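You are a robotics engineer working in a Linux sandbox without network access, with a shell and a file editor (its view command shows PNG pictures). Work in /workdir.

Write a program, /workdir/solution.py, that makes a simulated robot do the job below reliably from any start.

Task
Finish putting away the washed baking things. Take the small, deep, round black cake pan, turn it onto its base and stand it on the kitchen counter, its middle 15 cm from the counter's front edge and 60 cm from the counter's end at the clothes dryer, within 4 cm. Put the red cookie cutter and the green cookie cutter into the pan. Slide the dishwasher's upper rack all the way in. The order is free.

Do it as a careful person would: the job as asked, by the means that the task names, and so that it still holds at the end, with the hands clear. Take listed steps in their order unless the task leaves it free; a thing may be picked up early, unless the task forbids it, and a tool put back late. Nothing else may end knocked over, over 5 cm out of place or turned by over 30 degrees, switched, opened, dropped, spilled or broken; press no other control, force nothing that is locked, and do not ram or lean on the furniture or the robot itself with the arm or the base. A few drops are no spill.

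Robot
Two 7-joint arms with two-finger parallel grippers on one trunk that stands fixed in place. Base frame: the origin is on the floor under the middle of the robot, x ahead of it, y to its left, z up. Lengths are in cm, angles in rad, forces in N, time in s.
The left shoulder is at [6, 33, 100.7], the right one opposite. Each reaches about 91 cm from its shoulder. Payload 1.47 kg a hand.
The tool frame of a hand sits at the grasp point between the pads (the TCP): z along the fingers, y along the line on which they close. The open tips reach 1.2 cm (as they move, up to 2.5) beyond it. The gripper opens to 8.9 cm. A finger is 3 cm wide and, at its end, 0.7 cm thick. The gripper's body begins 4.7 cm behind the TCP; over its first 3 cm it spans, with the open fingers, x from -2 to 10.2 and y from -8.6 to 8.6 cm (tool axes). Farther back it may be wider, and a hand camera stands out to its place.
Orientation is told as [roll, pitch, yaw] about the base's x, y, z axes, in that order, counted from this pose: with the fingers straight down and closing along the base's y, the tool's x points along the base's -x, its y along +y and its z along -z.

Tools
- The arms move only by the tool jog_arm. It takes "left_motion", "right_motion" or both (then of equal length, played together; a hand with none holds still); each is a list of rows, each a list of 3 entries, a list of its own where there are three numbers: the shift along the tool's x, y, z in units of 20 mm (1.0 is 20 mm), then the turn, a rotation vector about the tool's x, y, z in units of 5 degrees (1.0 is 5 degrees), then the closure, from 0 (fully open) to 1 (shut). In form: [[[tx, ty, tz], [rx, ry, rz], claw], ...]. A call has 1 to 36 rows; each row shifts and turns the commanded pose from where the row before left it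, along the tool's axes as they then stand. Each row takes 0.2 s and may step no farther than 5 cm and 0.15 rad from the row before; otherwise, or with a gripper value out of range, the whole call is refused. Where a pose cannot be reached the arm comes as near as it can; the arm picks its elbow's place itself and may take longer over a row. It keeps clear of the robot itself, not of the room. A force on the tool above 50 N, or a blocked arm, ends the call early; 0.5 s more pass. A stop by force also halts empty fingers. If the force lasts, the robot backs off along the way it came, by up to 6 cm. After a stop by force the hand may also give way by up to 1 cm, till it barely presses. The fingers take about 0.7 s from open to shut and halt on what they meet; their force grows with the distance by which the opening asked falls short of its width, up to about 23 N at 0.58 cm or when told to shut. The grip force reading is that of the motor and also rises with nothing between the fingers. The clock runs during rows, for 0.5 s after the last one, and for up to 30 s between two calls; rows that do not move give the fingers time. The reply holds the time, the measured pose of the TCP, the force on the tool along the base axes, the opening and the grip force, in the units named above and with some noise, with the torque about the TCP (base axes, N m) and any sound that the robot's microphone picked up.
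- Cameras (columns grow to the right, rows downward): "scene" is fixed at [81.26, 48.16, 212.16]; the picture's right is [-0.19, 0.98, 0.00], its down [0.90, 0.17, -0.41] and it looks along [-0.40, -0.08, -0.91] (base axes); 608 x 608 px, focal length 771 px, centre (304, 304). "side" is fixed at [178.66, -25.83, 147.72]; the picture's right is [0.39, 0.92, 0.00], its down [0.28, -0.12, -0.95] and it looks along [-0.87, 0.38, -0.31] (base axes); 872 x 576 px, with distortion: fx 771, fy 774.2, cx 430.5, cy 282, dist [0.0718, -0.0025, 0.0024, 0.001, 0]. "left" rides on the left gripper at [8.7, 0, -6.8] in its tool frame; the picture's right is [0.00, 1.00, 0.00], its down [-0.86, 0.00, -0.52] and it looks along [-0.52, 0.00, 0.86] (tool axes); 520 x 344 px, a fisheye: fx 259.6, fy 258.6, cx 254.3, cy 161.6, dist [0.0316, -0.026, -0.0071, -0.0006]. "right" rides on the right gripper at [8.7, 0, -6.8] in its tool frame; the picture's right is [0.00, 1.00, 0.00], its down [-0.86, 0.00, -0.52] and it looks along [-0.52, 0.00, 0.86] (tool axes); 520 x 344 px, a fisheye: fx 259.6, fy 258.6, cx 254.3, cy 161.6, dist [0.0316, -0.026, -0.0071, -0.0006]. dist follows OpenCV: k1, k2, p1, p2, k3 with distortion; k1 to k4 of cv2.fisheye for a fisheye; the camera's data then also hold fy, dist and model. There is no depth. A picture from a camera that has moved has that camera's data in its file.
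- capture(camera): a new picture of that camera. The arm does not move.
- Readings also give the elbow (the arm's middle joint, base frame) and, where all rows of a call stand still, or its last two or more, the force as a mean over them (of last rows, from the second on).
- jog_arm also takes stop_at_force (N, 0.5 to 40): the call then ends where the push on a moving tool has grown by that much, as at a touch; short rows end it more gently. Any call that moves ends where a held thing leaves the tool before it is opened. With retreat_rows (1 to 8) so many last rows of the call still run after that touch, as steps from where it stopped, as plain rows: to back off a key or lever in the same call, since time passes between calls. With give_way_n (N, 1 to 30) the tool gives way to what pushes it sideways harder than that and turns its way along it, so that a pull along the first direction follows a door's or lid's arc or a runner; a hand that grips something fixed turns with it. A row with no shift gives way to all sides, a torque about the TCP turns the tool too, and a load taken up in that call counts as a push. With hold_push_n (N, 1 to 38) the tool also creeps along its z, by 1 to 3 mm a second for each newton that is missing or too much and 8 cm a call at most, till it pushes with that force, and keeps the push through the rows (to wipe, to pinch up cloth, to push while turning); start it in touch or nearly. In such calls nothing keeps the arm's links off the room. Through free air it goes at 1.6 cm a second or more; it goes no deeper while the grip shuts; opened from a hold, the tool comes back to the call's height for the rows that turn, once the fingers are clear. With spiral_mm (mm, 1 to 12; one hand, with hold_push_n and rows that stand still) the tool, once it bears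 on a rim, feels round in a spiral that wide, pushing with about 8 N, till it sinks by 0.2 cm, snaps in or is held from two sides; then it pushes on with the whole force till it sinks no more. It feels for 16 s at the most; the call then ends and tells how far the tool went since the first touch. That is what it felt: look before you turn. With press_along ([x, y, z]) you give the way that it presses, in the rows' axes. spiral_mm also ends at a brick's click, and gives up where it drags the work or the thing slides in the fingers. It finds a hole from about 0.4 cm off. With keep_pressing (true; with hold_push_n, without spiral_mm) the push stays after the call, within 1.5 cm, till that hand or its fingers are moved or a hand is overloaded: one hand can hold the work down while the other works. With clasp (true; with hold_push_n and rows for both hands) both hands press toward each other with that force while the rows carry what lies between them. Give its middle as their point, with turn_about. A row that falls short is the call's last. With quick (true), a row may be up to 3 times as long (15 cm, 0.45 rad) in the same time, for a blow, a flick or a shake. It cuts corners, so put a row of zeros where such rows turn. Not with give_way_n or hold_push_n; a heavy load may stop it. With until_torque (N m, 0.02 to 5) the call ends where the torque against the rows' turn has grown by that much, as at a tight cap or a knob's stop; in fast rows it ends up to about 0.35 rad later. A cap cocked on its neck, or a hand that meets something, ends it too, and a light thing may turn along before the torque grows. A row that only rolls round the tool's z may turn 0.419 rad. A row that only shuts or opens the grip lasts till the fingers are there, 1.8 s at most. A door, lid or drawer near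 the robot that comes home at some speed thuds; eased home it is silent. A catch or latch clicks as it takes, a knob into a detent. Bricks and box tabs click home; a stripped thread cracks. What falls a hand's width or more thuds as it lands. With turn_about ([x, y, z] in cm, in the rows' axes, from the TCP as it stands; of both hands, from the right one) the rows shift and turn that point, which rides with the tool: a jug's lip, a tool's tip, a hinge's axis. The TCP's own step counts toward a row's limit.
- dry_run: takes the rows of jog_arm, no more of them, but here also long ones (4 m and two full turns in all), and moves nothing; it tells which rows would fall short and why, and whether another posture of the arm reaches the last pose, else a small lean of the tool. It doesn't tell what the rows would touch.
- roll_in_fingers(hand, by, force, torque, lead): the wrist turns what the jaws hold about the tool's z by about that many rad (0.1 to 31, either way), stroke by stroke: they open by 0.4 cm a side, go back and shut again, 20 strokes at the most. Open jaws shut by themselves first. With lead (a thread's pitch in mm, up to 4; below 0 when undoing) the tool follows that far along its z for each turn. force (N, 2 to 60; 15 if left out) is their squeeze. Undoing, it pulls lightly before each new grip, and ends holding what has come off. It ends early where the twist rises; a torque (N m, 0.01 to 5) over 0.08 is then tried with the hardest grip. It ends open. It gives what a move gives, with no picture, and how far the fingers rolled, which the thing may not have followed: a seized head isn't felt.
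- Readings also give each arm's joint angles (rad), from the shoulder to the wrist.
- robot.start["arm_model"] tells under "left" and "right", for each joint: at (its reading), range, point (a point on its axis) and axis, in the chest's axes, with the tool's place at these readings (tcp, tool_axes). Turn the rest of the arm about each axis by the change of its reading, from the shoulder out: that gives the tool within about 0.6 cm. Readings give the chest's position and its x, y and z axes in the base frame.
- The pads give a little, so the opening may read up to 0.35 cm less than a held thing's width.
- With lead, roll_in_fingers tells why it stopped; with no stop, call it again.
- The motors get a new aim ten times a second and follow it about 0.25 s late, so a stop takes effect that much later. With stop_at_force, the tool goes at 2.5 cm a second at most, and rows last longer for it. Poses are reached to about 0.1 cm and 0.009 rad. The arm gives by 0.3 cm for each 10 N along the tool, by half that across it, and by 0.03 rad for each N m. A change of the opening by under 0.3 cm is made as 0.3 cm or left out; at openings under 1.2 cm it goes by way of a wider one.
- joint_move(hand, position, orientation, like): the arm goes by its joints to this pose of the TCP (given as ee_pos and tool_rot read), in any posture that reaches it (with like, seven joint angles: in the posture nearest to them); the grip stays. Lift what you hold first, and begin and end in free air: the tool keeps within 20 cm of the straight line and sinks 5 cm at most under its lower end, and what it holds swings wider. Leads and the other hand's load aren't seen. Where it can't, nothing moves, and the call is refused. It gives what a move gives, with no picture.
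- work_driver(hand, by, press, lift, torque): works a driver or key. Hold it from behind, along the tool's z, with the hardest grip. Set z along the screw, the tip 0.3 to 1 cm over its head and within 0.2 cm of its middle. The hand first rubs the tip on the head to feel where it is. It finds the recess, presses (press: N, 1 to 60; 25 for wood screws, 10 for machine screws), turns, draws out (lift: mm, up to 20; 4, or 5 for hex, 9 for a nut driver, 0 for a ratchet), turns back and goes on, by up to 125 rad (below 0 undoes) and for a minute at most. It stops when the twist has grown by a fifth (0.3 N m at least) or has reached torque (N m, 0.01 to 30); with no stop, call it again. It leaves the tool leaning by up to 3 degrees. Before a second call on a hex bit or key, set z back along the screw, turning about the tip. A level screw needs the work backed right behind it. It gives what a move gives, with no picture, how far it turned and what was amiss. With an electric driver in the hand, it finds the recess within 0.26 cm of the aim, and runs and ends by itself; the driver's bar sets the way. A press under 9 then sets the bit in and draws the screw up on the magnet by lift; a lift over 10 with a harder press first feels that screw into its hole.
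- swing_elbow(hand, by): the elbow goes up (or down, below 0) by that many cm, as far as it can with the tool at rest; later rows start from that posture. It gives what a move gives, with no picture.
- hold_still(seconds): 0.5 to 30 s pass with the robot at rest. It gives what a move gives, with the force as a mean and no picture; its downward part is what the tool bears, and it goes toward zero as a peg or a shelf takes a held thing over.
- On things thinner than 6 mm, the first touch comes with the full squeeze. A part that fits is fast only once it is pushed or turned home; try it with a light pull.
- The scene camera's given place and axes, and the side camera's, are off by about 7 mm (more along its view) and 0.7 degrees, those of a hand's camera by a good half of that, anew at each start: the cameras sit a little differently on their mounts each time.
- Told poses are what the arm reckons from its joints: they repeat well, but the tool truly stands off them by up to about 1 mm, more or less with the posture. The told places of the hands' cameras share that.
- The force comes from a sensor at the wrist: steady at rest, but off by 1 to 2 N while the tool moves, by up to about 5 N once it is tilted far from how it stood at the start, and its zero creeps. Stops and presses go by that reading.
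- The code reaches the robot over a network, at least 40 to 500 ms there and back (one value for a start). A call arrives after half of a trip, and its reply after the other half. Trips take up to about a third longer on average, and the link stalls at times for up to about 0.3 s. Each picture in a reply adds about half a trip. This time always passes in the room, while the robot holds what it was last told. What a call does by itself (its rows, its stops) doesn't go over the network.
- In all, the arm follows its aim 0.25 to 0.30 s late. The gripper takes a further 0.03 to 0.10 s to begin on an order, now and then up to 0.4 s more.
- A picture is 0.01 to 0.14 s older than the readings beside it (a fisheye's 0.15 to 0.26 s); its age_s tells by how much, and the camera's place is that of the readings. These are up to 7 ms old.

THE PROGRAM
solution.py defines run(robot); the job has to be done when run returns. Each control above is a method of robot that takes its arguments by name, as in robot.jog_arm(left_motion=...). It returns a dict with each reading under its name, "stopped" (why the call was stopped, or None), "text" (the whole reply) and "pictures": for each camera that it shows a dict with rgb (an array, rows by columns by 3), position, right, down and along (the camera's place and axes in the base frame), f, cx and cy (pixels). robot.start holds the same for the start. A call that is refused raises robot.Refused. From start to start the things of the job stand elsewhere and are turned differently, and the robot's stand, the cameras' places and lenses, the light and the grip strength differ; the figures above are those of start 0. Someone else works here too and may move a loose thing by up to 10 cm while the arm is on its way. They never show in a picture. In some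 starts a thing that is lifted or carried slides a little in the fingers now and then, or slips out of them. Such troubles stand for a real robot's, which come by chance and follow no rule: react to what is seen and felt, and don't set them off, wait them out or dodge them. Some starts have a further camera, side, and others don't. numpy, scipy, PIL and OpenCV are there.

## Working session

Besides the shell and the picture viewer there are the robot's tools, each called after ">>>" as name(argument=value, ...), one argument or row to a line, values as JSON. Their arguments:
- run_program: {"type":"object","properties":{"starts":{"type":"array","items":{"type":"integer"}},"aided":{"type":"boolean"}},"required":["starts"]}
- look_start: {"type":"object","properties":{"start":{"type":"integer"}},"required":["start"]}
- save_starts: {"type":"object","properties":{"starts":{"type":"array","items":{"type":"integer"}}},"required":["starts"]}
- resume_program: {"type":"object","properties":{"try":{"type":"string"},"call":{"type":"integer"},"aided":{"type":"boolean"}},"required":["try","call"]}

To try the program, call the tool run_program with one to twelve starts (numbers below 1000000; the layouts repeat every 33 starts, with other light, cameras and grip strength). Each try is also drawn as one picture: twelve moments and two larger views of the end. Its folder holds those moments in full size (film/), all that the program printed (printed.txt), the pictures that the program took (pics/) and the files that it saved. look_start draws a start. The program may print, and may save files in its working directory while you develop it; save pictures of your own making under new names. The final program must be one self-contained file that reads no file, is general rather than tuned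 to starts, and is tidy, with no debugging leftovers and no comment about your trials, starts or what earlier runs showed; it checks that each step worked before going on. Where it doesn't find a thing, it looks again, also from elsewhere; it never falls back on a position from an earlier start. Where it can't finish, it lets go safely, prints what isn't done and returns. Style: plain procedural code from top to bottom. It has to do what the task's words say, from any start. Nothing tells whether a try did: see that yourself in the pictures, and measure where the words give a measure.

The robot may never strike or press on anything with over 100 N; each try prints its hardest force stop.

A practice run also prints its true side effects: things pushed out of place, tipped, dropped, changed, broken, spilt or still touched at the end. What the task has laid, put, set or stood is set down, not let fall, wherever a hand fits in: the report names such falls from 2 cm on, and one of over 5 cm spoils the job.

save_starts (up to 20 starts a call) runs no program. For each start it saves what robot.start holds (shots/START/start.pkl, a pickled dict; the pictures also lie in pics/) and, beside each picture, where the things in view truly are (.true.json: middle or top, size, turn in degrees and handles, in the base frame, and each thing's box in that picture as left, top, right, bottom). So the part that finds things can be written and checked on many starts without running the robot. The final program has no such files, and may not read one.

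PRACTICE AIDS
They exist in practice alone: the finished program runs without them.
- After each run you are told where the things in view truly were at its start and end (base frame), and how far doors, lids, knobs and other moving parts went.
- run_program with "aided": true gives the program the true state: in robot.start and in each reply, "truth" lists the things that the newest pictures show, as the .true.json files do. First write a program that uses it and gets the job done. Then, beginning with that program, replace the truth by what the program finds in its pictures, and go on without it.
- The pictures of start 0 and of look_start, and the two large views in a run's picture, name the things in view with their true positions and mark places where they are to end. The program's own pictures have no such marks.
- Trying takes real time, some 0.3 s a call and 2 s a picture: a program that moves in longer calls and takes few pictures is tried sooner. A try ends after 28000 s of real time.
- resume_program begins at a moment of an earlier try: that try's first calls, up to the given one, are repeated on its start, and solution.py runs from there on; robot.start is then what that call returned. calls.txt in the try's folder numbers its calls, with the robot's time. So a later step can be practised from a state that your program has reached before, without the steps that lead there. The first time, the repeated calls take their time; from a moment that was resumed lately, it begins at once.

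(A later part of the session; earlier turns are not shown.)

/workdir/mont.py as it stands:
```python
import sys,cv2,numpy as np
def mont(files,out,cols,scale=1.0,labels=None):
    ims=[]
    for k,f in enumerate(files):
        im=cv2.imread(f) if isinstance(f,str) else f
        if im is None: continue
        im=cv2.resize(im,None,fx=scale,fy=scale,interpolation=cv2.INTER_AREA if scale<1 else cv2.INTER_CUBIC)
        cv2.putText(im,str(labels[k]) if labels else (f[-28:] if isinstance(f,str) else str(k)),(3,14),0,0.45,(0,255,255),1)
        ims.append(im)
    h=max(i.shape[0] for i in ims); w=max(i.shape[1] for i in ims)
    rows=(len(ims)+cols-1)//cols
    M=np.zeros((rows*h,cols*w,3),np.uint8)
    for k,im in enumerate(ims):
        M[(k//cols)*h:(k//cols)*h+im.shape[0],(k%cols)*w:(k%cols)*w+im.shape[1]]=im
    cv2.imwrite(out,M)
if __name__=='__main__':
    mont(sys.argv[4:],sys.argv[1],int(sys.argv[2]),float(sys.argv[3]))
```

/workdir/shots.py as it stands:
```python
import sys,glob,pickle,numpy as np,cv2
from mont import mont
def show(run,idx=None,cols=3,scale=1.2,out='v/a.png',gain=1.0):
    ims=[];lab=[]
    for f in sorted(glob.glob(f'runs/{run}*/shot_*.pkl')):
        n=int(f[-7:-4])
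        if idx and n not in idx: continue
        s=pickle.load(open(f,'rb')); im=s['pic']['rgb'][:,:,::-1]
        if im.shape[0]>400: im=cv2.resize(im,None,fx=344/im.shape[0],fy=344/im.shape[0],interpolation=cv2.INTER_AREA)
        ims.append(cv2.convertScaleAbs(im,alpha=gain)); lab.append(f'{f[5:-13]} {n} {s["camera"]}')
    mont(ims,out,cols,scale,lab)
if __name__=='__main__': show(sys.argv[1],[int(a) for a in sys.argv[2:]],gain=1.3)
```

>>> run_program(
  starts=[1,4,7],
  aided=true,
)

```text
start 1: the program ran to its end; ended at 175 s after 76 calls; force stops 0; side effects: none; picture: runs/008_start1/film.png
truly, at the start (base frame, cm): cake pan middle [66.8, -15.9, 73.3], turned -135.0 degrees; left counter top [59.4, 28.3, 91.0], turned -135.0 degrees; cookie mold middle [68.5, 26.1, 91.6], turned -109.0 degrees; cookie mold middle [65.1, 36.4, 91.6], turned -34.0 degrees; upper dishwasher rack middle [68.4, -3.0, 67.5], slid to 36.0 (shut 0.0, open 38.0); shaker lid middle [37.1, 54.8, 109.9], turned -135.0 degrees; shaker cup middle [37.1, 54.8, 99.3], turned -135.0 degrees; cup size dial middle [74.3, 6.7, 113.2], turned to 60.0 degrees (shut 0.0, open 120.0); radio tuning knob middle [54.0, 56.1, 125.8], turned to 40.0 degrees (shut 0.0, open 240.0); brew button middle [80.3, 1.1, 113.2], slid to -0.0 (shut 0.0, open 0.3)
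truly, at the end (base frame, cm): cake pan middle [51.3, 39.2, 93.1], turned -137.0 degrees; left counter top [59.4, 28.3, 91.0], turned -135.0 degrees; cookie mold middle [68.5, 26.1, 91.6], turned -109.0 degrees; cookie mold middle [47.3, 40.3, 92.0], turned -13.0 degrees; upper dishwasher rack middle [68.4, -3.0, 67.5], slid to 36.0 (shut 0.0, open 38.0); shaker lid middle [37.1, 54.8, 109.9], turned -135.0 degrees; radio power button middle [41.3, 69.6, 125.8], slid to -0.0 (shut 0.0, open 0.3); drink mix tub middle [28.3, 63.6, 95.7], turned -90.0 degrees; shaker cup middle [37.1, 54.8, 99.3], turned -135.0 degrees; radio tuning knob middle [54.0, 56.1, 125.8], turned to 40.0 degrees (shut 0.0, open 240.0); soy sauce bottle middle [39.2, 81.0, 100.2], turned -85.0 degrees; air freshener can middle [35.4, 91.9, 103.0], turned -85.0 degrees
truly, parts that move: upper dishwasher rack slides from 0 (shut) to 380 (open) mm: 360 at the start, 360 to 360 on the way, 360 at the end; cup size dial turns from 0 (shut) to 120 (open) degrees: 60 at the start, 60 to 60 on the way, 60 at the end; radio tuning knob turns from 0 (shut) to 240 (open) degrees: 40 at the start, 40 to 40 on the way, 40 at the end; brew button slides from 0 (shut) to 3 (open) mm: -0 at the start, -0 to -0 on the way, -0 at the end; radio power button slides from 0 (shut) to 3 (open) mm: -0 at the start, -0 to -0 on the way, -0 at the end; bug lamp switch turns from 0 (shut) to 40 (open) degrees: -0 at the start, -0 to -0 on the way, -0 at the end; brewer lid turns from 0 (shut) to 80 (open) degrees: -0 at the start, -0 to -0 on the way, -0 at the end; bug lamp tray slides from 0 (shut) to 60 (open) mm: 0 at the start, 0 to 0 on the way, 0 at the end
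 (left hand): the force on the tool changed by as much as was asked; the commanded pose now lies on the row's line, as far along as the tool got
set down [0.01 0.09 0.29] 
jog left 1 {} t=136.0 p=[-2.41 13.31 94.92] F=[-0.1 -0.1  0. ] M=[ 0.01 -0.01  0.  ] w=4.79 g=26.3 stop= 
jog left 2 {} t=137.5 p=[-2.4  13.32 94.93] F=[-0.1 -0.1  0.1] M=[ 0.01 -0.01  0.01] w=5.87 g=0.1 stop= 
jog left 5 {} t=139.4 p=[ -2.49  13.23 102.28] F=[ 0.1 -0.1  0. ] M=[0.01 0.02 0.  ] w=5.87 g=0.0 stop= 
plan a view of the counter left 0.07 1 [ -5.4  11.5 113.9] [ 0.25  0.15 -0.96] [0.83 0.48 0.29] None cpu=20
swing left [ 0.08 -0.49 -0.27  2.08 -0.    1.27 -0.44] [-0.01  0.    0.01 -0.    0.    0.    0.  ] t=141.4 p=[ -5.49  11.48 114.02] F=[ 0.1  0.1 -0.5] M=[ 0.03 -0.01  0.  ] w=5.87 g=0.1 stop= 
jog left 2 {} t=143.1 p=[ -5.45  11.5  113.99] F=[-0.1 -0.  -0.4] M=[ 0.01 -0.02  0.  ] w=8.39 g=0.1 stop= 
shot 12 left [('cake ', [0.3, 14.8, 93.1], 0, -137.0), ('cooki', [21.7, 17.7, 91.6], 0, -109.0), ('cooki', [-3.3, 12.7, 92.0], 0, -13.0)]
pan on counter [4.000e-02 1.463e+01 9.310e+01] 1.24 
cutter green 0.22 19.2 [-6.6 10.8] 
Trouble: no arm has a clear way to the green cutter
Trouble: no arm has a clear way to the green cutter
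Trouble: no arm has a clear way to the green cutter
Trouble: no arm has a clear way to the green cutter
Trouble: no arm has a clear way to the green cutter
Trouble: no arm has a clear way to the green cutter
swing left [ 0.1  -0.43 -0.25  2.06  0.    1.24 -0.06] [-0.02  0.    0.01  0.    0.   -0.   -0.  ] t=166.5 p=[ -3.02  11.55 112.59] F=[ 0.   0.  -0.4] M=[ 0.01 -0.01  0.  ] w=8.39 g=0.1 stop= 
swing left [ 0.13 -0.37 -0.23  2.05  0.    1.22  0.32] [-0.02  0.    0.02 -0.    0.   -0.    0.  ] t=168.0 p=[ -0.66  11.48 111.27] F=[-0.3 -0.1  0.1] M=[ 0.02 -0.02  0.01] w=8.39 g=0.0 stop= 
swing left [-0.18 -0.55 -0.26  1.92  0.03  1.4   0.86] [-0.02  0.    0.01 -0.    0.01  0.   -0.01] t=170.5 p=[-15.19  14.01 121.8 ] F=[-0.1  0.1 -0.3] M=[ 0.01 -0.01  0.  ] w=8.39 g=0.2 stop= 
swing left [-0.44 -0.5  -0.23  1.81 -0.03  1.65  1.27] [-0.01 -0.    0.01  0.    0.   -0.    0.  ] t=172.2 p=[-25.86  12.34 121.88] F=[ 0.2  0.1 -0.2] M=[0.01 0.04 0.  ] w=8.39 g=0.0 stop= 
swing left [-0.69 -0.46 -0.22  1.7  -0.1   1.89  1.7 ] [-0.01 -0.    0.    0.    0.   -0.   -0.  ] t=174.6 p=[-35.16   7.3  122.67] F=[ 0.1 -0.1  0. ] M=[0.01 0.   0.  ] w=8.39 g=0.0 stop= 
Not done: the red cutter is not in the pan; the green cutter is not in the pan; the upper rack is not in

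start 4: the program ran to its end; ended at 195 s after 109 calls; force stops 1, the hardest at 61 N; side effects: none; picture: runs/008_start4/film.png
truly, at the start (base frame, cm): cake pan middle [70.3, -19.4, 73.3], turned -135.0 degrees; left counter top [62.9, 24.8, 91.0], turned -135.0 degrees; cookie mold middle [67.7, 20.4, 91.6], turned 76.0 degrees; cookie mold middle [76.8, 22.5, 91.6], turned 118.0 degrees; upper dishwasher rack middle [72.0, -6.6, 67.5], slid to 36.0 (shut 0.0, open 38.0); shaker lid middle [40.6, 51.3, 109.9], turned -135.0 degrees; shaker cup middle [40.6, 51.3, 99.3], turned -135.0 degrees; radio tuning knob middle [57.5, 52.6, 125.8], turned to 40.0 degrees (shut 0.0, open 240.0)
truly, at the end (base frame, cm): cake pan middle [55.5, 36.2, 93.1], turned -163.0 degrees; left counter top [62.9, 24.8, 91.0], turned -135.0 degrees; cookie mold middle [54.5, 32.2, 92.0], turned 74.0 degrees; cookie mold middle [55.6, 40.1, 92.0], turned 92.0 degrees; upper dishwasher rack middle [97.4, 18.9, 67.5], slid to -0.0 (shut 0.0, open 38.0); radio power button middle [44.8, 66.1, 125.8], slid to -0.0 (shut 0.0, open 0.3); shaker lid middle [40.6, 51.3, 109.9], turned -135.0 degrees; drink mix tub middle [31.8, 60.1, 95.7], turned -90.0 degrees; shaker cup middle [40.6, 51.3, 99.3], turned -135.0 degrees; radio tuning knob middle [57.5, 52.6, 125.8], turned to 40.0 degrees (shut 0.0, open 240.0); soy sauce bottle middle [42.8, 77.4, 100.2], turned -85.0 degrees; air freshener can middle [38.9, 88.4, 103.0], turned -85.0 degrees
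truly, parts that move: upper dishwasher rack slides from 0 (shut) to 380 (open) mm: 360 at the start, -0 to 360 on the way, -0 at the end; radio tuning knob turns from 0 (shut) to 240 (open) degrees: 40 at the start, 40 to 40 on the way, 40 at the end; cup size dial turns from 0 (shut) to 120 (open) degrees: 60 at the start, 60 to 60 on the way, 60 at the end; brew button slides from 0 (shut) to 3 (open) mm: -0 at the start, -0 to -0 on the way, -0 at the end; brewer lid turns from 0 (shut) to 80 (open) degrees: -0 at the start, -0 to -0 on the way, -0 at the end; bug lamp tray slides from 0 (shut) to 60 (open) mm: 0 at the start, 0 to 0 on the way, 0 at the end; bug lamp switch turns from 0 (shut) to 40 (open) degrees: -0 at the start, -0 to -0 on the way, -0 at the end; towel chest top drawer slides from 0 (shut) to 370 (open) mm: 0 at the start, 0 to 0 on the way, 0 at the end
17 {'stop_at_force': 25} t=177.2 p=[38.35 -4.43 76.34] F=[ -5.  -16.4   1.7] M=[-0.1   0.06  0.21] w=0.0 g=22.4 stop= 
jog right 13 {'stop_at_force': 25} t=180.3 p=[38.3   1.81 76.33] F=[ -6.6 -16.3  -0.5] M=[-0.13  0.06  0.32] w=0.0 g=22.2 stop= 
jog right 4 {'stop_at_force': 25} t=181.7 p=[38.43  3.6  76.4 ] F=[ -6.8 -15.7  -0.3] M=[-0.13  0.06  0.3 ] w=0.0 g=22.0 stop= 
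jog right 3 {'stop_at_force': 25} t=182.9 p=[38.56  4.58 76.48] F=[ -7.  -16.3  -0.3] M=[-0.11  0.06  0.33] w=0.0 g=21.5 stop= 
jog right 3 {'stop_at_force': 25} t=184.1 p=[38.57  5.63 76.46] F=[ -6.2 -16.8  -0.1] M=[-0.16  0.1   0.31] w=0.0 g=22.0 stop= 
jog right 2 {'stop_at_force': 25} t=185.1 p=[38.58  6.11 76.48] F=[ -9.4 -31.4   6.2] M=[-0.09  0.03  0.45] w=0.0 g=21.9 stop= heard: thud
jog right 4 {'stop_at_force': 25} t=186.3 p=[38.75  6.12 76.57] F=[-0.3 -8.8  4.9] M=[-0.02  0.01  0.12] w=0.0 g=22.1 stop=stopped in row 4 (right hand): the force on the tool passed its limit  stops so far: 1, the hardest at 61 N | stopped in row 4 (right hand): the force on the tool passed its limit at 61 N (the readings are from after the stop); the commanded pose is now the measured one
shot 17 right [('cake ', [0.2, 14.6, 93.1], 0, -163.0), ('cooki', [2.4, 11.1, 92.0], 0, 74.0), ('cooki', [-2.5, 17.4, 92.0], 0, 92.0)]
jog right 6 {} t=188.2 p=[ 38.29 -10.87  76.31] F=[ 0.7 -1.8  0.4] M=[-0.01  0.03  0.1 ] w=0.0 g=22.2 stop= stops so far: 1, the hardest at 61 N
shot 18 right [('cake ', [0.2, 14.6, 93.1], 0, -163.0), ('cooki', [2.4, 11.1, 92.0], 0, 74.0), ('cooki', [-2.5, 17.4, 92.0], 0, 92.0)]
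swing right [ 0.07  0.43 -0.09  1.98  1.83  1.32  0.59] [-0.04 -0.    0.05  0.   -0.01 -0.02 -0.01] t=189.9 p=[ 41.26 -12.41  97.68] F=[ 1.1 -0.8  1. ] M=[-0.12 -0.05  0.09] w=0.0 g=21.6 stop= stops so far: 1, the hardest at 61 N
swing right [-0.03  0.11 -0.21  1.88  1.14  1.53  1.02] [-0.03 -0.01  0.03  0.   -0.   -0.01  0.  ] t=191.4 p=[ 43.   -25.7  108.91] F=[0.2 0.1 0.8] M=[-0.09 -0.05  0.04] w=0.0 g=21.6 stop= stops so far: 1, the hardest at 61 N
swing right [-0.14 -0.21 -0.34  1.79  0.45  1.73  1.45] [-0.06 -0.    0.05  0.01  0.01  0.   -0.01] t=193.0 p=[ 46.87 -47.8  115.29] F=[ 0.3 -0.4  0.1] M=[0.04 0.06 0.01] w=0.0 g=22.3 stop= stops so far: 1, the hardest at 61 N
swing right [-0.24 -0.53 -0.46  1.69 -0.25  1.93  1.88] [-0.05  0.    0.02  0.01  0.02 -0.01 -0.02] t=194.6 p=[ 44.05 -76.65 122.67] F=[-0.2  0.2 -0.1] M=[-0.03 -0.    0.01] w=0.0 g=21.8 stop= stops so far: 1, the hardest at 61 N
Done.

start 7: the program ran to its end; ended at 195 s after 102 calls; force stops 1, the hardest at 57 N; side effects: none; picture: runs/008_start7/film.png
truly, at the start (base frame, cm): cake pan middle [41.0, -63.4, 73.3], turned 180.0 degrees; left counter top [67.0, -27.0, 91.0], turned -180.0 degrees; cookie mold middle [61.4, -27.6, 91.6], turned 91.0 degrees; cookie mold middle [56.4, -53.2, 91.6], turned -36.0 degrees; upper dishwasher rack middle [51.2, -55.6, 67.5], slid to 36.0 (shut 0.0, open 38.0); shaker lid middle [70.0, 7.5, 109.9], turned -180.0 degrees; shaker cup middle [70.0, 7.5, 99.3], turned -180.0 degrees; drink mix tub middle [70.0, 20.0, 95.7], turned -135.0 degrees
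truly, at the end (base frame, cm): cake pan middle [70.6, -13.4, 93.1], turned 174.0 degrees; left counter top [67.0, -27.0, 91.0], turned -180.0 degrees; cookie mold middle [67.2, -13.3, 92.0], turned 90.0 degrees; cookie mold middle [74.5, -13.0, 92.0], turned 8.0 degrees; upper dishwasher rack middle [87.2, -55.6, 67.5], slid to -0.0 (shut 0.0, open 38.0); brew button middle [62.6, -61.0, 113.2], slid to -0.0 (shut 0.0, open 0.3); cup size dial middle [62.2, -52.8, 113.2], turned to 60.0 degrees (shut 0.0, open 120.0)
truly, parts that move: upper dishwasher rack slides from 0 (shut) to 380 (open) mm: 360 at the start, -0 to 360 on the way, -0 at the end; radio tuning knob turns from 0 (shut) to 240 (open) degrees: 40 at the start, 40 to 40 on the way, 40 at the end; radio power button slides from 0 (shut) to 3 (open) mm: -0 at the start, -0 to -0 on the way, -0 at the end; brew button slides from 0 (shut) to 3 (open) mm: -0 at the start, -0 to -0 on the way, -0 at the end; cup size dial turns from 0 (shut) to 120 (open) degrees: 60 at the start, 60 to 60 on the way, 60 at the end; brewer lid turns from 0 (shut) to 80 (open) degrees: -0 at the start, -0 to -0 on the way, -0 at the end; bug lamp tray slides from 0 (shut) to 60 (open) mm: 0 at the start, 0 to 0 on the way, 0 at the end; bug lamp switch turns from 0 (shut) to 40 (open) degrees: -0 at the start, -0 to -0 on the way, -0 at the end
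'stop_at_force': 25} t=169.9 p=[ 46.55 -20.38  76.47] F=[ -0.9 -13.6   8.8] M=[0.16 0.06 0.28] w=0.0 g=17.4 stop= 
jog right 16 {'stop_at_force': 25} t=173.8 p=[ 46.56 -12.34  76.35] F=[ -0.6 -13.6   8.5] M=[0.17 0.05 0.26] w=0.0 g=16.7 stop= 
jog right 16 {'stop_at_force': 25} t=177.7 p=[46.59 -4.43 76.32] F=[ -0.  -13.6   8.6] M=[0.14 0.09 0.29] w=0.0 g=17.0 stop= 
jog right 13 {'stop_at_force': 25} t=181.0 p=[46.56  1.57 76.35] F=[  0.8 -13.5   7.2] M=[0.14 0.05 0.21] w=0.0 g=17.2 stop= 
jog right 5 {'stop_at_force': 25} t=182.7 p=[46.59  3.61 76.32] F=[  2.  -13.7   5.7] M=[0.1  0.02 0.22] w=0.0 g=17.1 stop= 
jog right 3 {'stop_at_force': 25} t=184.0 p=[46.59  4.53 76.33] F=[  2.9 -13.5   4.2] M=[0.03 0.01 0.22] w=0.0 g=16.7 stop= 
jog right 3 {'stop_at_force': 25} t=185.2 p=[46.59  5.55 76.32] F=[  4.2 -13.6   2.2] M=[ 0.01 -0.02  0.14] w=0.0 g=17.2 stop= 
jog right 3 {'stop_at_force': 25} t=186.5 p=[46.57  5.88 76.32] F=[  2.3 -26.5   6.7] M=[0.06 0.13 0.16] w=0.0 g=16.8 stop= heard: thud
jog right 4 {'stop_at_force': 25} t=188.0 p=[46.52  5.84 76.31] F=[-0.4 -5.8  3.8] M=[0.07 0.05 0.27] w=0.0 g=17.1 stop=stopped in row 4 (right hand): the force on the tool passed its limit  stops so far: 1, the hardest at 57 N | stopped in row 4 (right hand): the force on the tool passed its limit at 57 N (the readings are from after the stop); the commanded pose is now the measured one
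shot 17 right [('cake ', [0.4, 15.6, 93.1], 0, 174.0), ('cooki', [0.3, 12.2, 92.0], 0, 90.0), ('cooki', [0.0, 19.5, 92.0], 0, 8.0)]
jog right 6 {} t=190.1 p=[ 46.56 -10.76  76.43] F=[ 1.9 -0.4  0.2] M=[-0.01  0.05  0.25] w=0.0 g=18.6 stop= stops so far: 1, the hardest at 57 N
shot 18 right [('cake ', [0.4, 15.6, 93.1], 0, 174.0), ('cooki', [0.3, 12.2, 92.0], 0, 90.0), ('cooki', [0.0, 19.5, 92.0], 0, 8.0)]
swing right [-0.96  0.25 -0.1   2.24  1.46  1.61  0.57] [ 0.01 -0.   -0.01  0.    0.   -0.   -0.  ] t=192.0 p=[43.57 -7.19 97.71] F=[ 1.2 -0.4  0.2] M=[ 0.01 -0.01  0.07] w=0.0 g=18.6 stop= stops so far: 1, the hardest at 57 N
swing right [-1.13 -0.1   0.03  1.97  0.77  1.75  1.03] [ 0.02  0.   -0.02  0.    0.   -0.   -0.  ] t=193.7 p=[ 42.99 -17.39 109.06] F=[-0.1 -0.2  0.1] M=[ 0.01 -0.01 -0.04] w=0.0 g=19.3 stop= stops so far: 1, the hardest at 57 N
swing right [-1.3  -0.45  0.16  1.7   0.07  1.89  1.48] [ 0.04  0.   -0.03  0.   -0.   -0.    0.01] t=195.3 p=[ 45.94 -34.04 122.71] F=[0.2 0.4 0.4] M=[-0.08  0.03  0.  ] w=0.0 g=18.8 stop= stops so far: 1, the hardest at 57 N
Done.
```

```bash
cd /workdir; for s in 1 4 7; do echo "=== $s"; grep -v -e '^swing' -e '^jog' runs/008_start$s/printed.txt | cut -c1-230; done; python3 shots.py 008_start1
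```

```text
=== 1
room origin [34.65 34.65  0.  ] heading -45.00 robot [ -0. -49.   0.] mounts {'left': [-0.21, -0.04, -0.36], 'right': [0.27, -0.59, 0.28]}
plan a view of the counter's end left 0.67 3 [-35.   -6.4 127.9] [ 0.    0.29 -0.96] [0.   0.96 0.29] None cpu=3
shot 1 left [('cake ', [58.5, -13.0, 73.3], 85, -135.0), ('cooki', [30.0, 17.9, 91.6], 0, -109.0), ('cooki', [20.3, 22.8, 91.6], 0, -34.0)]
end -52.0 
room origin [40.31 28.99  0.  ] heading -45.00 robot [ -8. -49.   0.] mounts {'left': [-0.21, -0.04, -0.36], 'right': [0.27, -0.59, 0.28]}
plan a view of the counter left 0.78 1 [ 22.   -4.4 121.9] [ 0.    0.29 -0.96] [0.   0.96 0.29] None cpu=4
shot 2 left [('cake ', [50.5, -13.0, 73.3], 85, -135.0), ('cooki', [22.0, 17.9, 91.6], 0, -109.0), ('cooki', [12.3, 22.8, 91.6], 0, -34.0)]
room origin [40.62 28.96  0.  ] heading -45.00 robot [ -8.25 -49.2    0.  ] mounts {'left': [-0.21, -0.04, -0.36], 'right': [0.27, -0.59, 0.28]}
cutter red 0.63 25.1 [21.2 17.6] 
cutter green 0.54 25.6 [11.4 22.6] 
cutter red 0.33 9.9 [21.6 17. ] 
shot 3 scene [('cake ', [50.2, -13.2, 73.3], 85, -135.0), ('cooki', [21.7, 17.7, 91.6], 0, -109.0), ('cooki', [12.0, 22.6, 91.6], 0, -34.0)]
cutter red 0.63 24.6 [21.2 17.6] 
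cutter green 0.55 25.6 [11.4 22.6] 
flip [np.float32(1.01), np.float32(0.81)] 
pan in rack [ 49.09 -13.76  73.23] [-1.   -0.    0.07] 1.01 
plan a view of the rack right 6.85 1 [ 26.5 -13.8  95.3] [ 0.78 -0.   -0.63] [ 0.63 -0.    0.78] None cpu=5
shot 4 right [('cake ', [50.2, -13.2, 73.3], 85, -135.0), ('cooki', [21.7, 17.7, 91.6], 0, -109.0), ('cooki', [12.0, 22.6, 91.6], 0, -34.0)]
flip [np.float32(0.98), np.float32(0.6)] 
pan in rack [ 50.24 -13.35  73.06] [-1.    0.02  0.07] 0.98 
plan the pan left 3.91 3 [ 41.1 -18.2  82. ] [ 0.87  0.48 -0.14] [ 0.47 -0.88 -0.08] (array([0., 0., 1.]), -30, 1, 0) cpu=11
shot 5 left [('cake ', [50.2, -13.2, 73.3], 85, -135.0), ('cooki', [21.7, 17.7, 91.6], 0, -109.0), ('cooki', [12.0, 22.6, 91.6], 0, -34.0)]
pan close [ 50.25 -12.74  73.2 ] [-0.995  0.022  0.093] 0.83 
shot 6 left [('cake ', [50.4, -13.1, 85.0], 86, -134.0), ('cooki', [21.7, 17.7, 91.6], 0, -109.0), ('cooki', [12.0, 22.6, 91.6], 0, -34.0)]
shot 7 scene [('cake ', [28.6, -13.1, 98.1], 3, -136.0), ('cooki', [21.7, 17.7, 91.6], 0, -109.0), ('cooki', [12.0, 22.6, 91.6], 0, -34.0)]
cutter red 0.63 23.9 [21.2 17.6] 
cutter green 0.55 25.6 [11.4 22.6] 
shot 8 left [('cake ', [0.2, 14.7, 96.3], 3, -136.0), ('cooki', [21.7, 17.7, 91.6], 0, -109.0), ('cooki', [12.0, 22.6, 91.6], 0, -34.0)]
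set down [0.   0.01 0.05] 
plan a view of the counter left 0.42 1 [ -6.4  15.  113.9] [ 0.29 -0.   -0.96] [ 0.96 -0.    0.29] None cpu=12
shot 9 left [('cake ', [0.3, 14.8, 93.1], 0, -137.0), ('cooki', [21.7, 17.7, 91.6], 0, -109.0), ('cooki', [12.0, 22.6, 91.6], 0, -34.0)]
pan on counter [8.00e-02 1.47e+01 9.31e+01] 1.25 
cutter green 0.42 18.4 [11.4 22.6] 
plan the green cutter left 1.77 1 [  9.1  21.5 102.5] [ 0.22  0.13 -0.97] [0.84 0.48 0.26] (210, 15) cpu=19
shot 10 left [('cake ', [0.3, 14.8, 93.1], 0, -137.0), ('cooki', [21.7, 17.7, 91.6], 0, -109.0), ('cooki', [12.0, 22.6, 91.6], 0, -34.0)]
cutter red 0.59 24.5 [21.6 17.8] 
cutter green 0.44 24.8 [11.8 22.6] 
grip green [210] 4.9 
drop 0.65 [-3. 13.] [ 0.05  0.03 -1.  ] [ 0.5  -0.87  0.  ] 
shot 11 left [('cake ', [0.3, 14.8, 93.1], 0, -137.0), ('cooki', [21.7, 17.7, 91.6], 0, -109.0), ('cooki', [-3.3, 12.6, 96.8], 10, -15.0)]
set down [0.01 0.09 0.29] 
plan a view of the counter left 0.07 1 [ -5.4  11.5 113.9] [ 0.25  0.15 -0.96] [0.83 0.48 0.29] None cpu=20
shot 12 left [('cake ', [0.3, 14.8, 93.1], 0, -137.0), ('cooki', [21.7, 17.7, 91.6], 0, -109.0), ('cooki', [-3.3, 12.7, 92.0], 0, -13.0)]
pan on counter [4.000e-02 1.463e+01 9.310e+01] 1.24 
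cutter green 0.22 19.2 [-6.6 10.8] 
Trouble: no arm has a clear way to the green cutter
Trouble: no arm has a clear way to the green cutter
Trouble: no arm has a clear way to the green cutter
Trouble: no arm has a clear way to the green cutter
Trouble: no arm has a clear way to the green cutter
Trouble: no arm has a clear way to the green cutter
Not done: the red cutter is not in the pan; the green cutter is not in the pan; the upper rack is not in
=== 4
room origin [34.65 34.65  0.  ] heading -45.00 robot [ -0. -49.   0.] mounts {'left': [0.06, 0.2, -0.08], 'right': [-0.12, 0.11, -0.61]}
plan a view of the counter's end left 0.7 3 [-35.   -6.4 127.9] [ 0.    0.29 -0.96] [0.   0.96 0.29] None cpu=3
shot 1 left [('cake ', [63.4, -13.0, 73.3], 85, -135.0), ('cooki', [33.4, 13.3, 91.6], 0, 76.0), ('cooki', [38.4, 21.2, 91.6], 0, 118.0)]
end -46.75 
room origin [44.02 25.28  0.  ] heading -45.00 robot [-13.25 -49.     0.  ] mounts {'left': [0.06, 0.2, -0.08], 'right': [-0.12, 0.11, -0.61]}
plan a view of the counter right 2.08 1 [ 22.  -13.2 118.7] [ 0.    0.56 -0.83] [0.   0.83 0.56] None cpu=4
shot 2 right [('cake ', [50.2, -13.0, 73.3], 85, -135.0), ('cooki', [20.2, 13.3, 91.6], 0, 76.0), ('cooki', [25.1, 21.2, 91.6], 0, 118.0)]
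room origin [44.87 26.13  0.  ] heading -45.60 robot [-12.72 -50.34   0.  ] mounts {'left': [0.06, 0.2, -0.08], 'right': [-0.12, 0.11, -0.61]}
cutter red 0.62 24.4 [19.4 12. ] 
cutter green 0.64 27.1 [24.2 20. ] 
cutter red 0.76 26.3 [20.2 12.8] 
cutter green 0.3 6.1 [25.4 20. ] 
shot 3 scene [('cake ', [50.3, -13.7, 73.3], 85, -135.0), ('cooki', [20.1, 12.3, 91.6], 0, 76.0), ('cooki', [24.9, 20.3, 91.6], 0, 118.0)]
cutter red 0.62 24.4 [19.4 12. ] 
cutter green 0.64 27.2 [24.2 20. ] 
flip [np.float32(0.9), np.float32(0.73)] 
pan in rack [ 49.29 -14.37  73.27] [-1.    0.01  0.05] 0.9 
plan a view of the rack right 6.79 1 [ 26.7 -14.4  95.3] [ 0.78 -0.   -0.63] [ 0.63 -0.    0.78] None cpu=5
shot 4 right [('cake ', [50.3, -13.7, 73.3], 85, -135.0), ('cooki', [20.1, 12.3, 91.6], 0, 76.0), ('cooki', [24.9, 20.3, 91.6], 0, 118.0)]
flip [np.float32(1.01), np.float32(0.62)] 
pan in rack [ 51.06 -13.85  73.15] [-1.   -0.01  0.06] 1.01 
plan the pan right 5.28 1 [ 43.6 -16.1  84.3] [ 0.67  0.59 -0.45] [-0.73  0.64 -0.26] (array([-0.01195278,  0.49898471,  0.86652835]), -45, -1, -30) cpu=10
shot 5 right [('cake ', [50.3, -13.7, 73.3], 85, -135.0), ('cooki', [20.1, 12.3, 91.6], 0, 76.0), ('cooki', [24.9, 20.3, 91.6], 0, 118.0)]
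pan close [ 50.43 -13.42  73.15] [-0.992 -0.01   0.126] 1.19 
shot 6 right [('cake ', [50.3, -13.5, 85.3], 84, -133.0), ('cooki', [20.1, 12.3, 91.6], 0, 76.0), ('cooki', [24.9, 20.3, 91.6], 0, 118.0)]
shot 7 scene [('cake ', [28.9, -13.6, 98.5], 2, -133.0), ('cooki', [20.1, 12.3, 91.6], 0, 76.0), ('cooki', [24.9, 20.3, 91.6], 0, 118.0)]
cutter red 0.62 24.3 [19.4 12. ] 
cutter green 0.64 27.2 [24.2 20. ] 
shot 8 right [('cake ', [0.3, 14.7, 96.4], 2, -163.0), ('cooki', [20.1, 12.3, 91.6], 0, 76.0), ('cooki', [24.9, 20.3, 91.6], 0, 118.0)]
set down [-0.    0.07 -0.43] 
plan a view of the counter left 0.36 1 [  3.2   9.5 113.9] [-0.15  0.25 -0.96] [-0.48  0.83  0.29] None cpu=12
shot 9 left [('cake ', [0.2, 14.8, 93.1], 0, -163.0), ('cooki', [20.1, 12.3, 91.6], 0, 76.0), ('cooki', [24.9, 20.3, 91.6], 0, 118.0)]
pan on counter [1.000e-02 1.495e+01 9.310e+01] 1.55 
cutter red 0.62 24.9 [20.  12.8] 
cutter green 0.78 29.2 [24.8 20.6] 
plan the red cutter left 1.28 1 [ 19.9  12.8 102.5] [ 0.  0. -1.] [-0.26  0.97  0.  ] (285, 0) cpu=22
shot 10 left [('cake ', [0.2, 14.8, 93.1], 0, -163.0), ('cooki', [20.1, 12.3, 91.6], 0, 76.0), ('cooki', [24.9, 20.3, 91.6], 0, 118.0)]
cutter red 0.52 24.2 [20.  12.4] 
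cutter green 0.54 27.0 [25.  20.4] 
grip red [285] 4.84 
drop 2.57 [ 1.8 11.9] [ 0.  0. -1.] [0.87 0.5  0.  ] 
shot 11 left [('cake ', [0.2, 14.8, 93.1], 0, -163.0), ('cooki', [2.3, 11.0, 96.6], 0, 74.0), ('cooki', [24.9, 20.3, 91.6], 0, 118.0)]
set down [0.09 0.07 0.16] 
plan a view of the counter left 0.15 1 [  0.    8.6 113.9] [ 0.    0.29 -0.96] [0.   0.96 0.29] None cpu=23
shot 12 left [('cake ', [0.2, 14.6, 93.1], 0, -163.0), ('cooki', [2.4, 11.1, 92.0], 0, 74.0), ('cooki', [24.9, 20.3, 91.6], 0, 118.0)]
pan on counter [ 0.19 14.87 93.1 ] 1.42 
cutter red 0.34 32.3 [ 2.8 11. ] 
cutter green 0.8 30.1 [25.2 20.6] 
plan the green cutter left 2.39 3 [ 22.9  20.6 102.5] [ 0.26  0.   -0.97] [-0.97  0.   -0.26] (0, -15) cpu=28
shot 13 left [('cake ', [0.2, 14.6, 93.1], 0, -163.0), ('cooki', [2.4, 11.1, 92.0], 0, 74.0), ('cooki', [24.9, 20.3, 91.6], 0, 118.0)]
cutter green 0.71 29.2 [24.8 20.2] 
grip green [0] 4.88 
drop 1.8 [-2.3 17.4] [ 0.04 -0.04 -1.  ] [0.71 0.71 0.  ] 
shot 14 left [('cake ', [0.2, 14.6, 93.1], 0, -163.0), ('cooki', [2.4, 11.1, 92.0], 0, 74.0), ('cooki', [-2.4, 17.5, 97.0], 12, 88.0)]
set down [ 0.03 -0.1   0.17] 
plan a view of the counter left 0.19 1 [  3.4   9.4 113.9] [-0.15  0.25 -0.96] [-0.48  0.83  0.29] None cpu=29
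shot 15 left [('cake ', [0.2, 14.6, 93.1], 0, -163.0), ('cooki', [2.4, 11.1, 92.0], 0, 74.0), ('cooki', [-2.5, 17.4, 92.0], 0, 92.0)]
pan on counter [6.000e-02 1.483e+01 9.310e+01] 1.39 
cutter red 0.49 29.3 [ 2.4 11.2] 
cutter green 0.4 30.4 [-2.6 17.8] 
plan the rack right 2.33 1 [ 38.5 -34.4  76.4] [ 0.    0.98 -0.17] [ 0.   -0.17 -0.98] ((array([ 38.5       , -34.38900966,  76.42124686]), array([[ 0.        , -1.        ,  0.        ],
       [-0.17364818,  0.        ,  0.98480775],
       [-0.98480775,  0.        , -0.17364818]])), (array([38.5       ,  7.11099034, 76.42124686]), array([[ 0.        , -1.        ,  0.        ],
       [-0.17364818,  0.        ,  0.98480775],
       [-0.98480775,  0.        , -0.17364818]]))) cpu=30
shot 16 right [('cake ', [0.2, 14.6, 93.1], 0, -163.0), ('cooki', [2.4, 11.1, 92.0], 0, 74.0), ('cooki', [-2.5, 17.4, 92.0], 0, 92.0)]
shot 17 right [('cake ', [0.2, 14.6, 93.1], 0, -163.0), ('cooki', [2.4, 11.1, 92.0], 0, 74.0), ('cooki', [-2.5, 17.4, 92.0], 0, 92.0)]
shot 18 right [('cake ', [0.2, 14.6, 93.1], 0, -163.0), ('cooki', [2.4, 11.1, 92.0], 0, 74.0), ('cooki', [-2.5, 17.4, 92.0], 0, 92.0)]
Done.
=== 7
room origin [54.  0.  0.] heading -90.00 robot [  0. -54.   0.] mounts {'left': [0.08, 0.04, 0.32], 'right': [0.18, -0.34, 0.19]}
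plan a view of the counter's end left 0.54 1 [-35.   -6.4 127.9] [ 0.    0.29 -0.96] [0.   0.96 0.29] None cpu=3
shot 1 left [('cake ', [63.4, -13.0, 73.3], 85, 180.0), ('cooki', [27.6, 7.4, 91.6], 0, 91.0), ('cooki', [53.2, 2.4, 91.6], 0, -36.0)]
end -47.0 
room origin [ 54. -13.   0.] heading -90.00 robot [-13. -54.   0.] mounts {'left': [0.08, 0.04, 0.32], 'right': [0.18, -0.34, 0.19]}
plan a view of the counter right 0.59 1 [ 22.   -4.4 121.9] [ 0.    0.29 -0.96] [0.   0.96 0.29] None cpu=3
shot 2 right [('cake ', [50.4, -13.0, 73.3], 85, 180.0), ('cooki', [14.6, 7.4, 91.6], 0, 91.0), ('cooki', [40.2, 2.4, 91.6], 0, -36.0)]
room origin [ 55. -13.   0.] heading -90.00 robot [-13. -55.   0.] mounts {'left': [0.08, 0.04, 0.32], 'right': [0.18, -0.34, 0.19]}
cutter red 0.75 27.8 [15.   5.8] 
cutter green 0.77 30.7 [40.8  0.4] 
cutter red 0.54 24.4 [14.8  6.8] 
cutter green 0.68 29.3 [40.4  1.8] 
shot 3 scene [('cake ', [50.4, -14.0, 73.3], 85, 180.0), ('cooki', [14.6, 6.4, 91.6], 0, 91.0), ('cooki', [40.2, 1.4, 91.6], 0, -36.0)]
cutter red 0.74 27.8 [15.   5.8] 
cutter green 0.78 30.6 [40.8  0.4] 
flip [np.float32(0.97), np.float32(0.65)] 
pan in rack [ 50.82 -15.24  73.26] [-1.    0.01  0.07] 0.97 
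plan a view of the rack right 6.8 1 [ 28.2 -15.2  95.3] [ 0.78 -0.   -0.63] [ 0.63 -0.    0.78] None cpu=5
shot 4 right [('cake ', [50.4, -14.0, 73.3], 85, 180.0), ('cooki', [14.6, 6.4, 91.6], 0, 91.0), ('cooki', [40.2, 1.4, 91.6], 0, -36.0)]
flip [np.float32(0.98), np.float32(0.58)] 
pan in rack [ 50.68 -13.85  72.98] [-1.    0.02  0.07] 0.98 
plan the pan right 0.97 1 [ 40.8 -16.3  82. ] [ 0.96  0.24 -0.15] [-0.24  0.97  0.04] (array([0., 0., 1.]), -15, -1, 0) cpu=10
shot 5 right [('cake ', [50.4, -14.0, 73.3], 85, 180.0), ('cooki', [14.6, 6.4, 91.6], 0, 91.0), ('cooki', [40.2, 1.4, 91.6], 0, -36.0)]
pan close [ 50.91 -13.7   73.17] [-0.988  0.031  0.149] 1.14 
shot 6 right [('cake ', [50.4, -13.5, 85.0], 84, 180.0), ('cooki', [14.6, 6.4, 91.6], 0, 91.0), ('cooki', [40.2, 1.4, 91.6], 0, -36.0)]
shot 7 scene [('cake ', [29.2, -13.7, 98.3], 6, 177.0), ('cooki', [14.6, 6.4, 91.6], 0, 91.0), ('cooki', [40.2, 1.4, 91.6], 0, -36.0)]
cutter red 0.74 27.8 [15.   5.8] 
cutter green 0.78 30.6 [40.8  0.4] 
shot 8 right [('cake ', [0.3, 14.9, 96.3], 6, 177.0), ('cooki', [14.6, 6.4, 91.6], 0, 91.0), ('cooki', [40.2, 1.4, 91.6], 0, -36.0)]
set down [-0.04 -0.04 -0.47] 
plan a view of the counter right 0.14 1 [ -0.    8.6 113.9] [ 0.    0.29 -0.96] [0.   0.96 0.29] None cpu=11
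shot 9 right [('cake ', [0.3, 15.1, 93.1], 0, 175.0), ('cooki', [14.6, 6.4, 91.6], 0, 91.0), ('cooki', [40.2, 1.4, 91.6], 0, -36.0)]
pan on counter [ 0.26 15.37 93.1 ] 1.47 
cutter red 0.68 26.5 [14.8  6.6] 
cutter green 0.8 33.5 [40.2  1.6] 
plan the red cutter right 1.83 1 [ 14.8   4.4 102.5] [ 0.    0.26 -0.97] [0.   0.97 0.26] (270, 15) cpu=22
shot 10 right [('cake ', [0.3, 15.1, 93.1], 0, 175.0), ('cooki', [14.6, 6.4, 91.6], 0, 91.0), ('cooki', [40.2, 1.4, 91.6], 0, -36.0)]
cutter red 0.5 23.9 [14.6  6.6] 
cutter green 0.77 33.5 [40.2  1.6] 
grip red [270] 4.8 
drop 0.65 [ 0.3 11.9] [ 0.    0.05 -1.  ] [ 1. -0.  0.] 
shot 11 right [('cake ', [0.3, 15.1, 93.1], 0, 175.0), ('cooki', [0.3, 11.8, 97.3], 13, 90.0), ('cooki', [40.2, 1.4, 91.6], 0, -36.0)]
set down [-0.12  0.05  0.04] 
plan a view of the counter right 0.13 1 [  0.3   9.  113.9] [ 0.    0.29 -0.96] [0.   0.96 0.29] None cpu=24
shot 12 right [('cake ', [0.3, 15.1, 93.1], 0, 175.0), ('cooki', [0.2, 11.7, 92.0], 0, 91.0), ('cooki', [40.2, 1.4, 91.6], 0, -36.0)]
pan on counter [ 0.26 15.36 93.1 ] 1.36 
cutter red 0.42 25.1 [ 0.4 12.4] 
cutter green 0.78 34.2 [40.2  1.6] 
plan the green cutter right 8.18 3 [ 34.4  -1.8 100.5] [ 0.58  0.33 -0.74] [-0.64 -0.37 -0.67] (30, -42) cpu=31
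shot 13 right [('cake ', [0.3, 15.1, 93.1], 0, 175.0), ('cooki', [0.2, 11.7, 92.0], 0, 91.0), ('cooki', [40.2, 1.4, 91.6], 0, -36.0)]
cutter green 0.7 36.4 [40.   1.6] 
grip green [30] 5.28 
drop 7.8 [ 0.1 18.9] [ 0.    0.5  -0.87] [-1.  0.  0.] 
shot 14 right [('cake ', [0.3, 15.1, 93.1], 0, 175.0), ('cooki', [0.2, 11.7, 92.0], 0, 91.0), ('cooki', [0.0, 19.7, 96.9], 12, 14.0)]
set down [ 0.05 -0.04  0.15] 
plan a view of the counter right 0.56 1 [  5.8  12.2 113.9] [-0.25  0.15 -0.96] [-0.83  0.48  0.29] None cpu=32
shot 15 right [('cake ', [0.4, 15.6, 93.1], 0, 174.0), ('cooki', [0.3, 12.2, 92.0], 0, 90.0), ('cooki', [0.0, 19.5, 92.0], 0, 8.0)]
pan on counter [ 0.22 15.9  93.1 ] 1.31 
cutter red 0.43 25.1 [ 0.2 12.6] 
cutter green 0.39 28.7 [-0. 20.] 
plan the rack right 2.47 3 [ 46.5 -34.4  76.4] [ 0.    0.98 -0.17] [ 0.   -0.17 -0.98] ((array([ 46.5       , -34.38900966,  76.42124686]), array([[ 0.        , -1.        ,  0.        ],
       [-0.17364818,  0.        ,  0.98480775],
       [-0.98480775,  0.        , -0.17364818]])), (array([46.5       ,  7.11099034, 76.42124686]), array([[ 0.        , -1.        ,  0.        ],
       [-0.17364818,  0.        ,  0.98480775],
       [-0.98480775,  0.        , -0.17364818]]))) cpu=33
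shot 16 right [('cake ', [0.4, 15.6, 93.1], 0, 174.0), ('cooki', [0.3, 12.2, 92.0], 0, 90.0), ('cooki', [0.0, 19.5, 92.0], 0, 8.0)]
shot 17 right [('cake ', [0.4, 15.6, 93.1], 0, 174.0), ('cooki', [0.3, 12.2, 92.0], 0, 90.0), ('cooki', [0.0, 19.5, 92.0], 0, 8.0)]
shot 18 right [('cake ', [0.4, 15.6, 93.1], 0, 174.0), ('cooki', [0.3, 12.2, 92.0], 0, 90.0), ('cooki', [0.0, 19.5, 92.0], 0, 8.0)]
Done.
```

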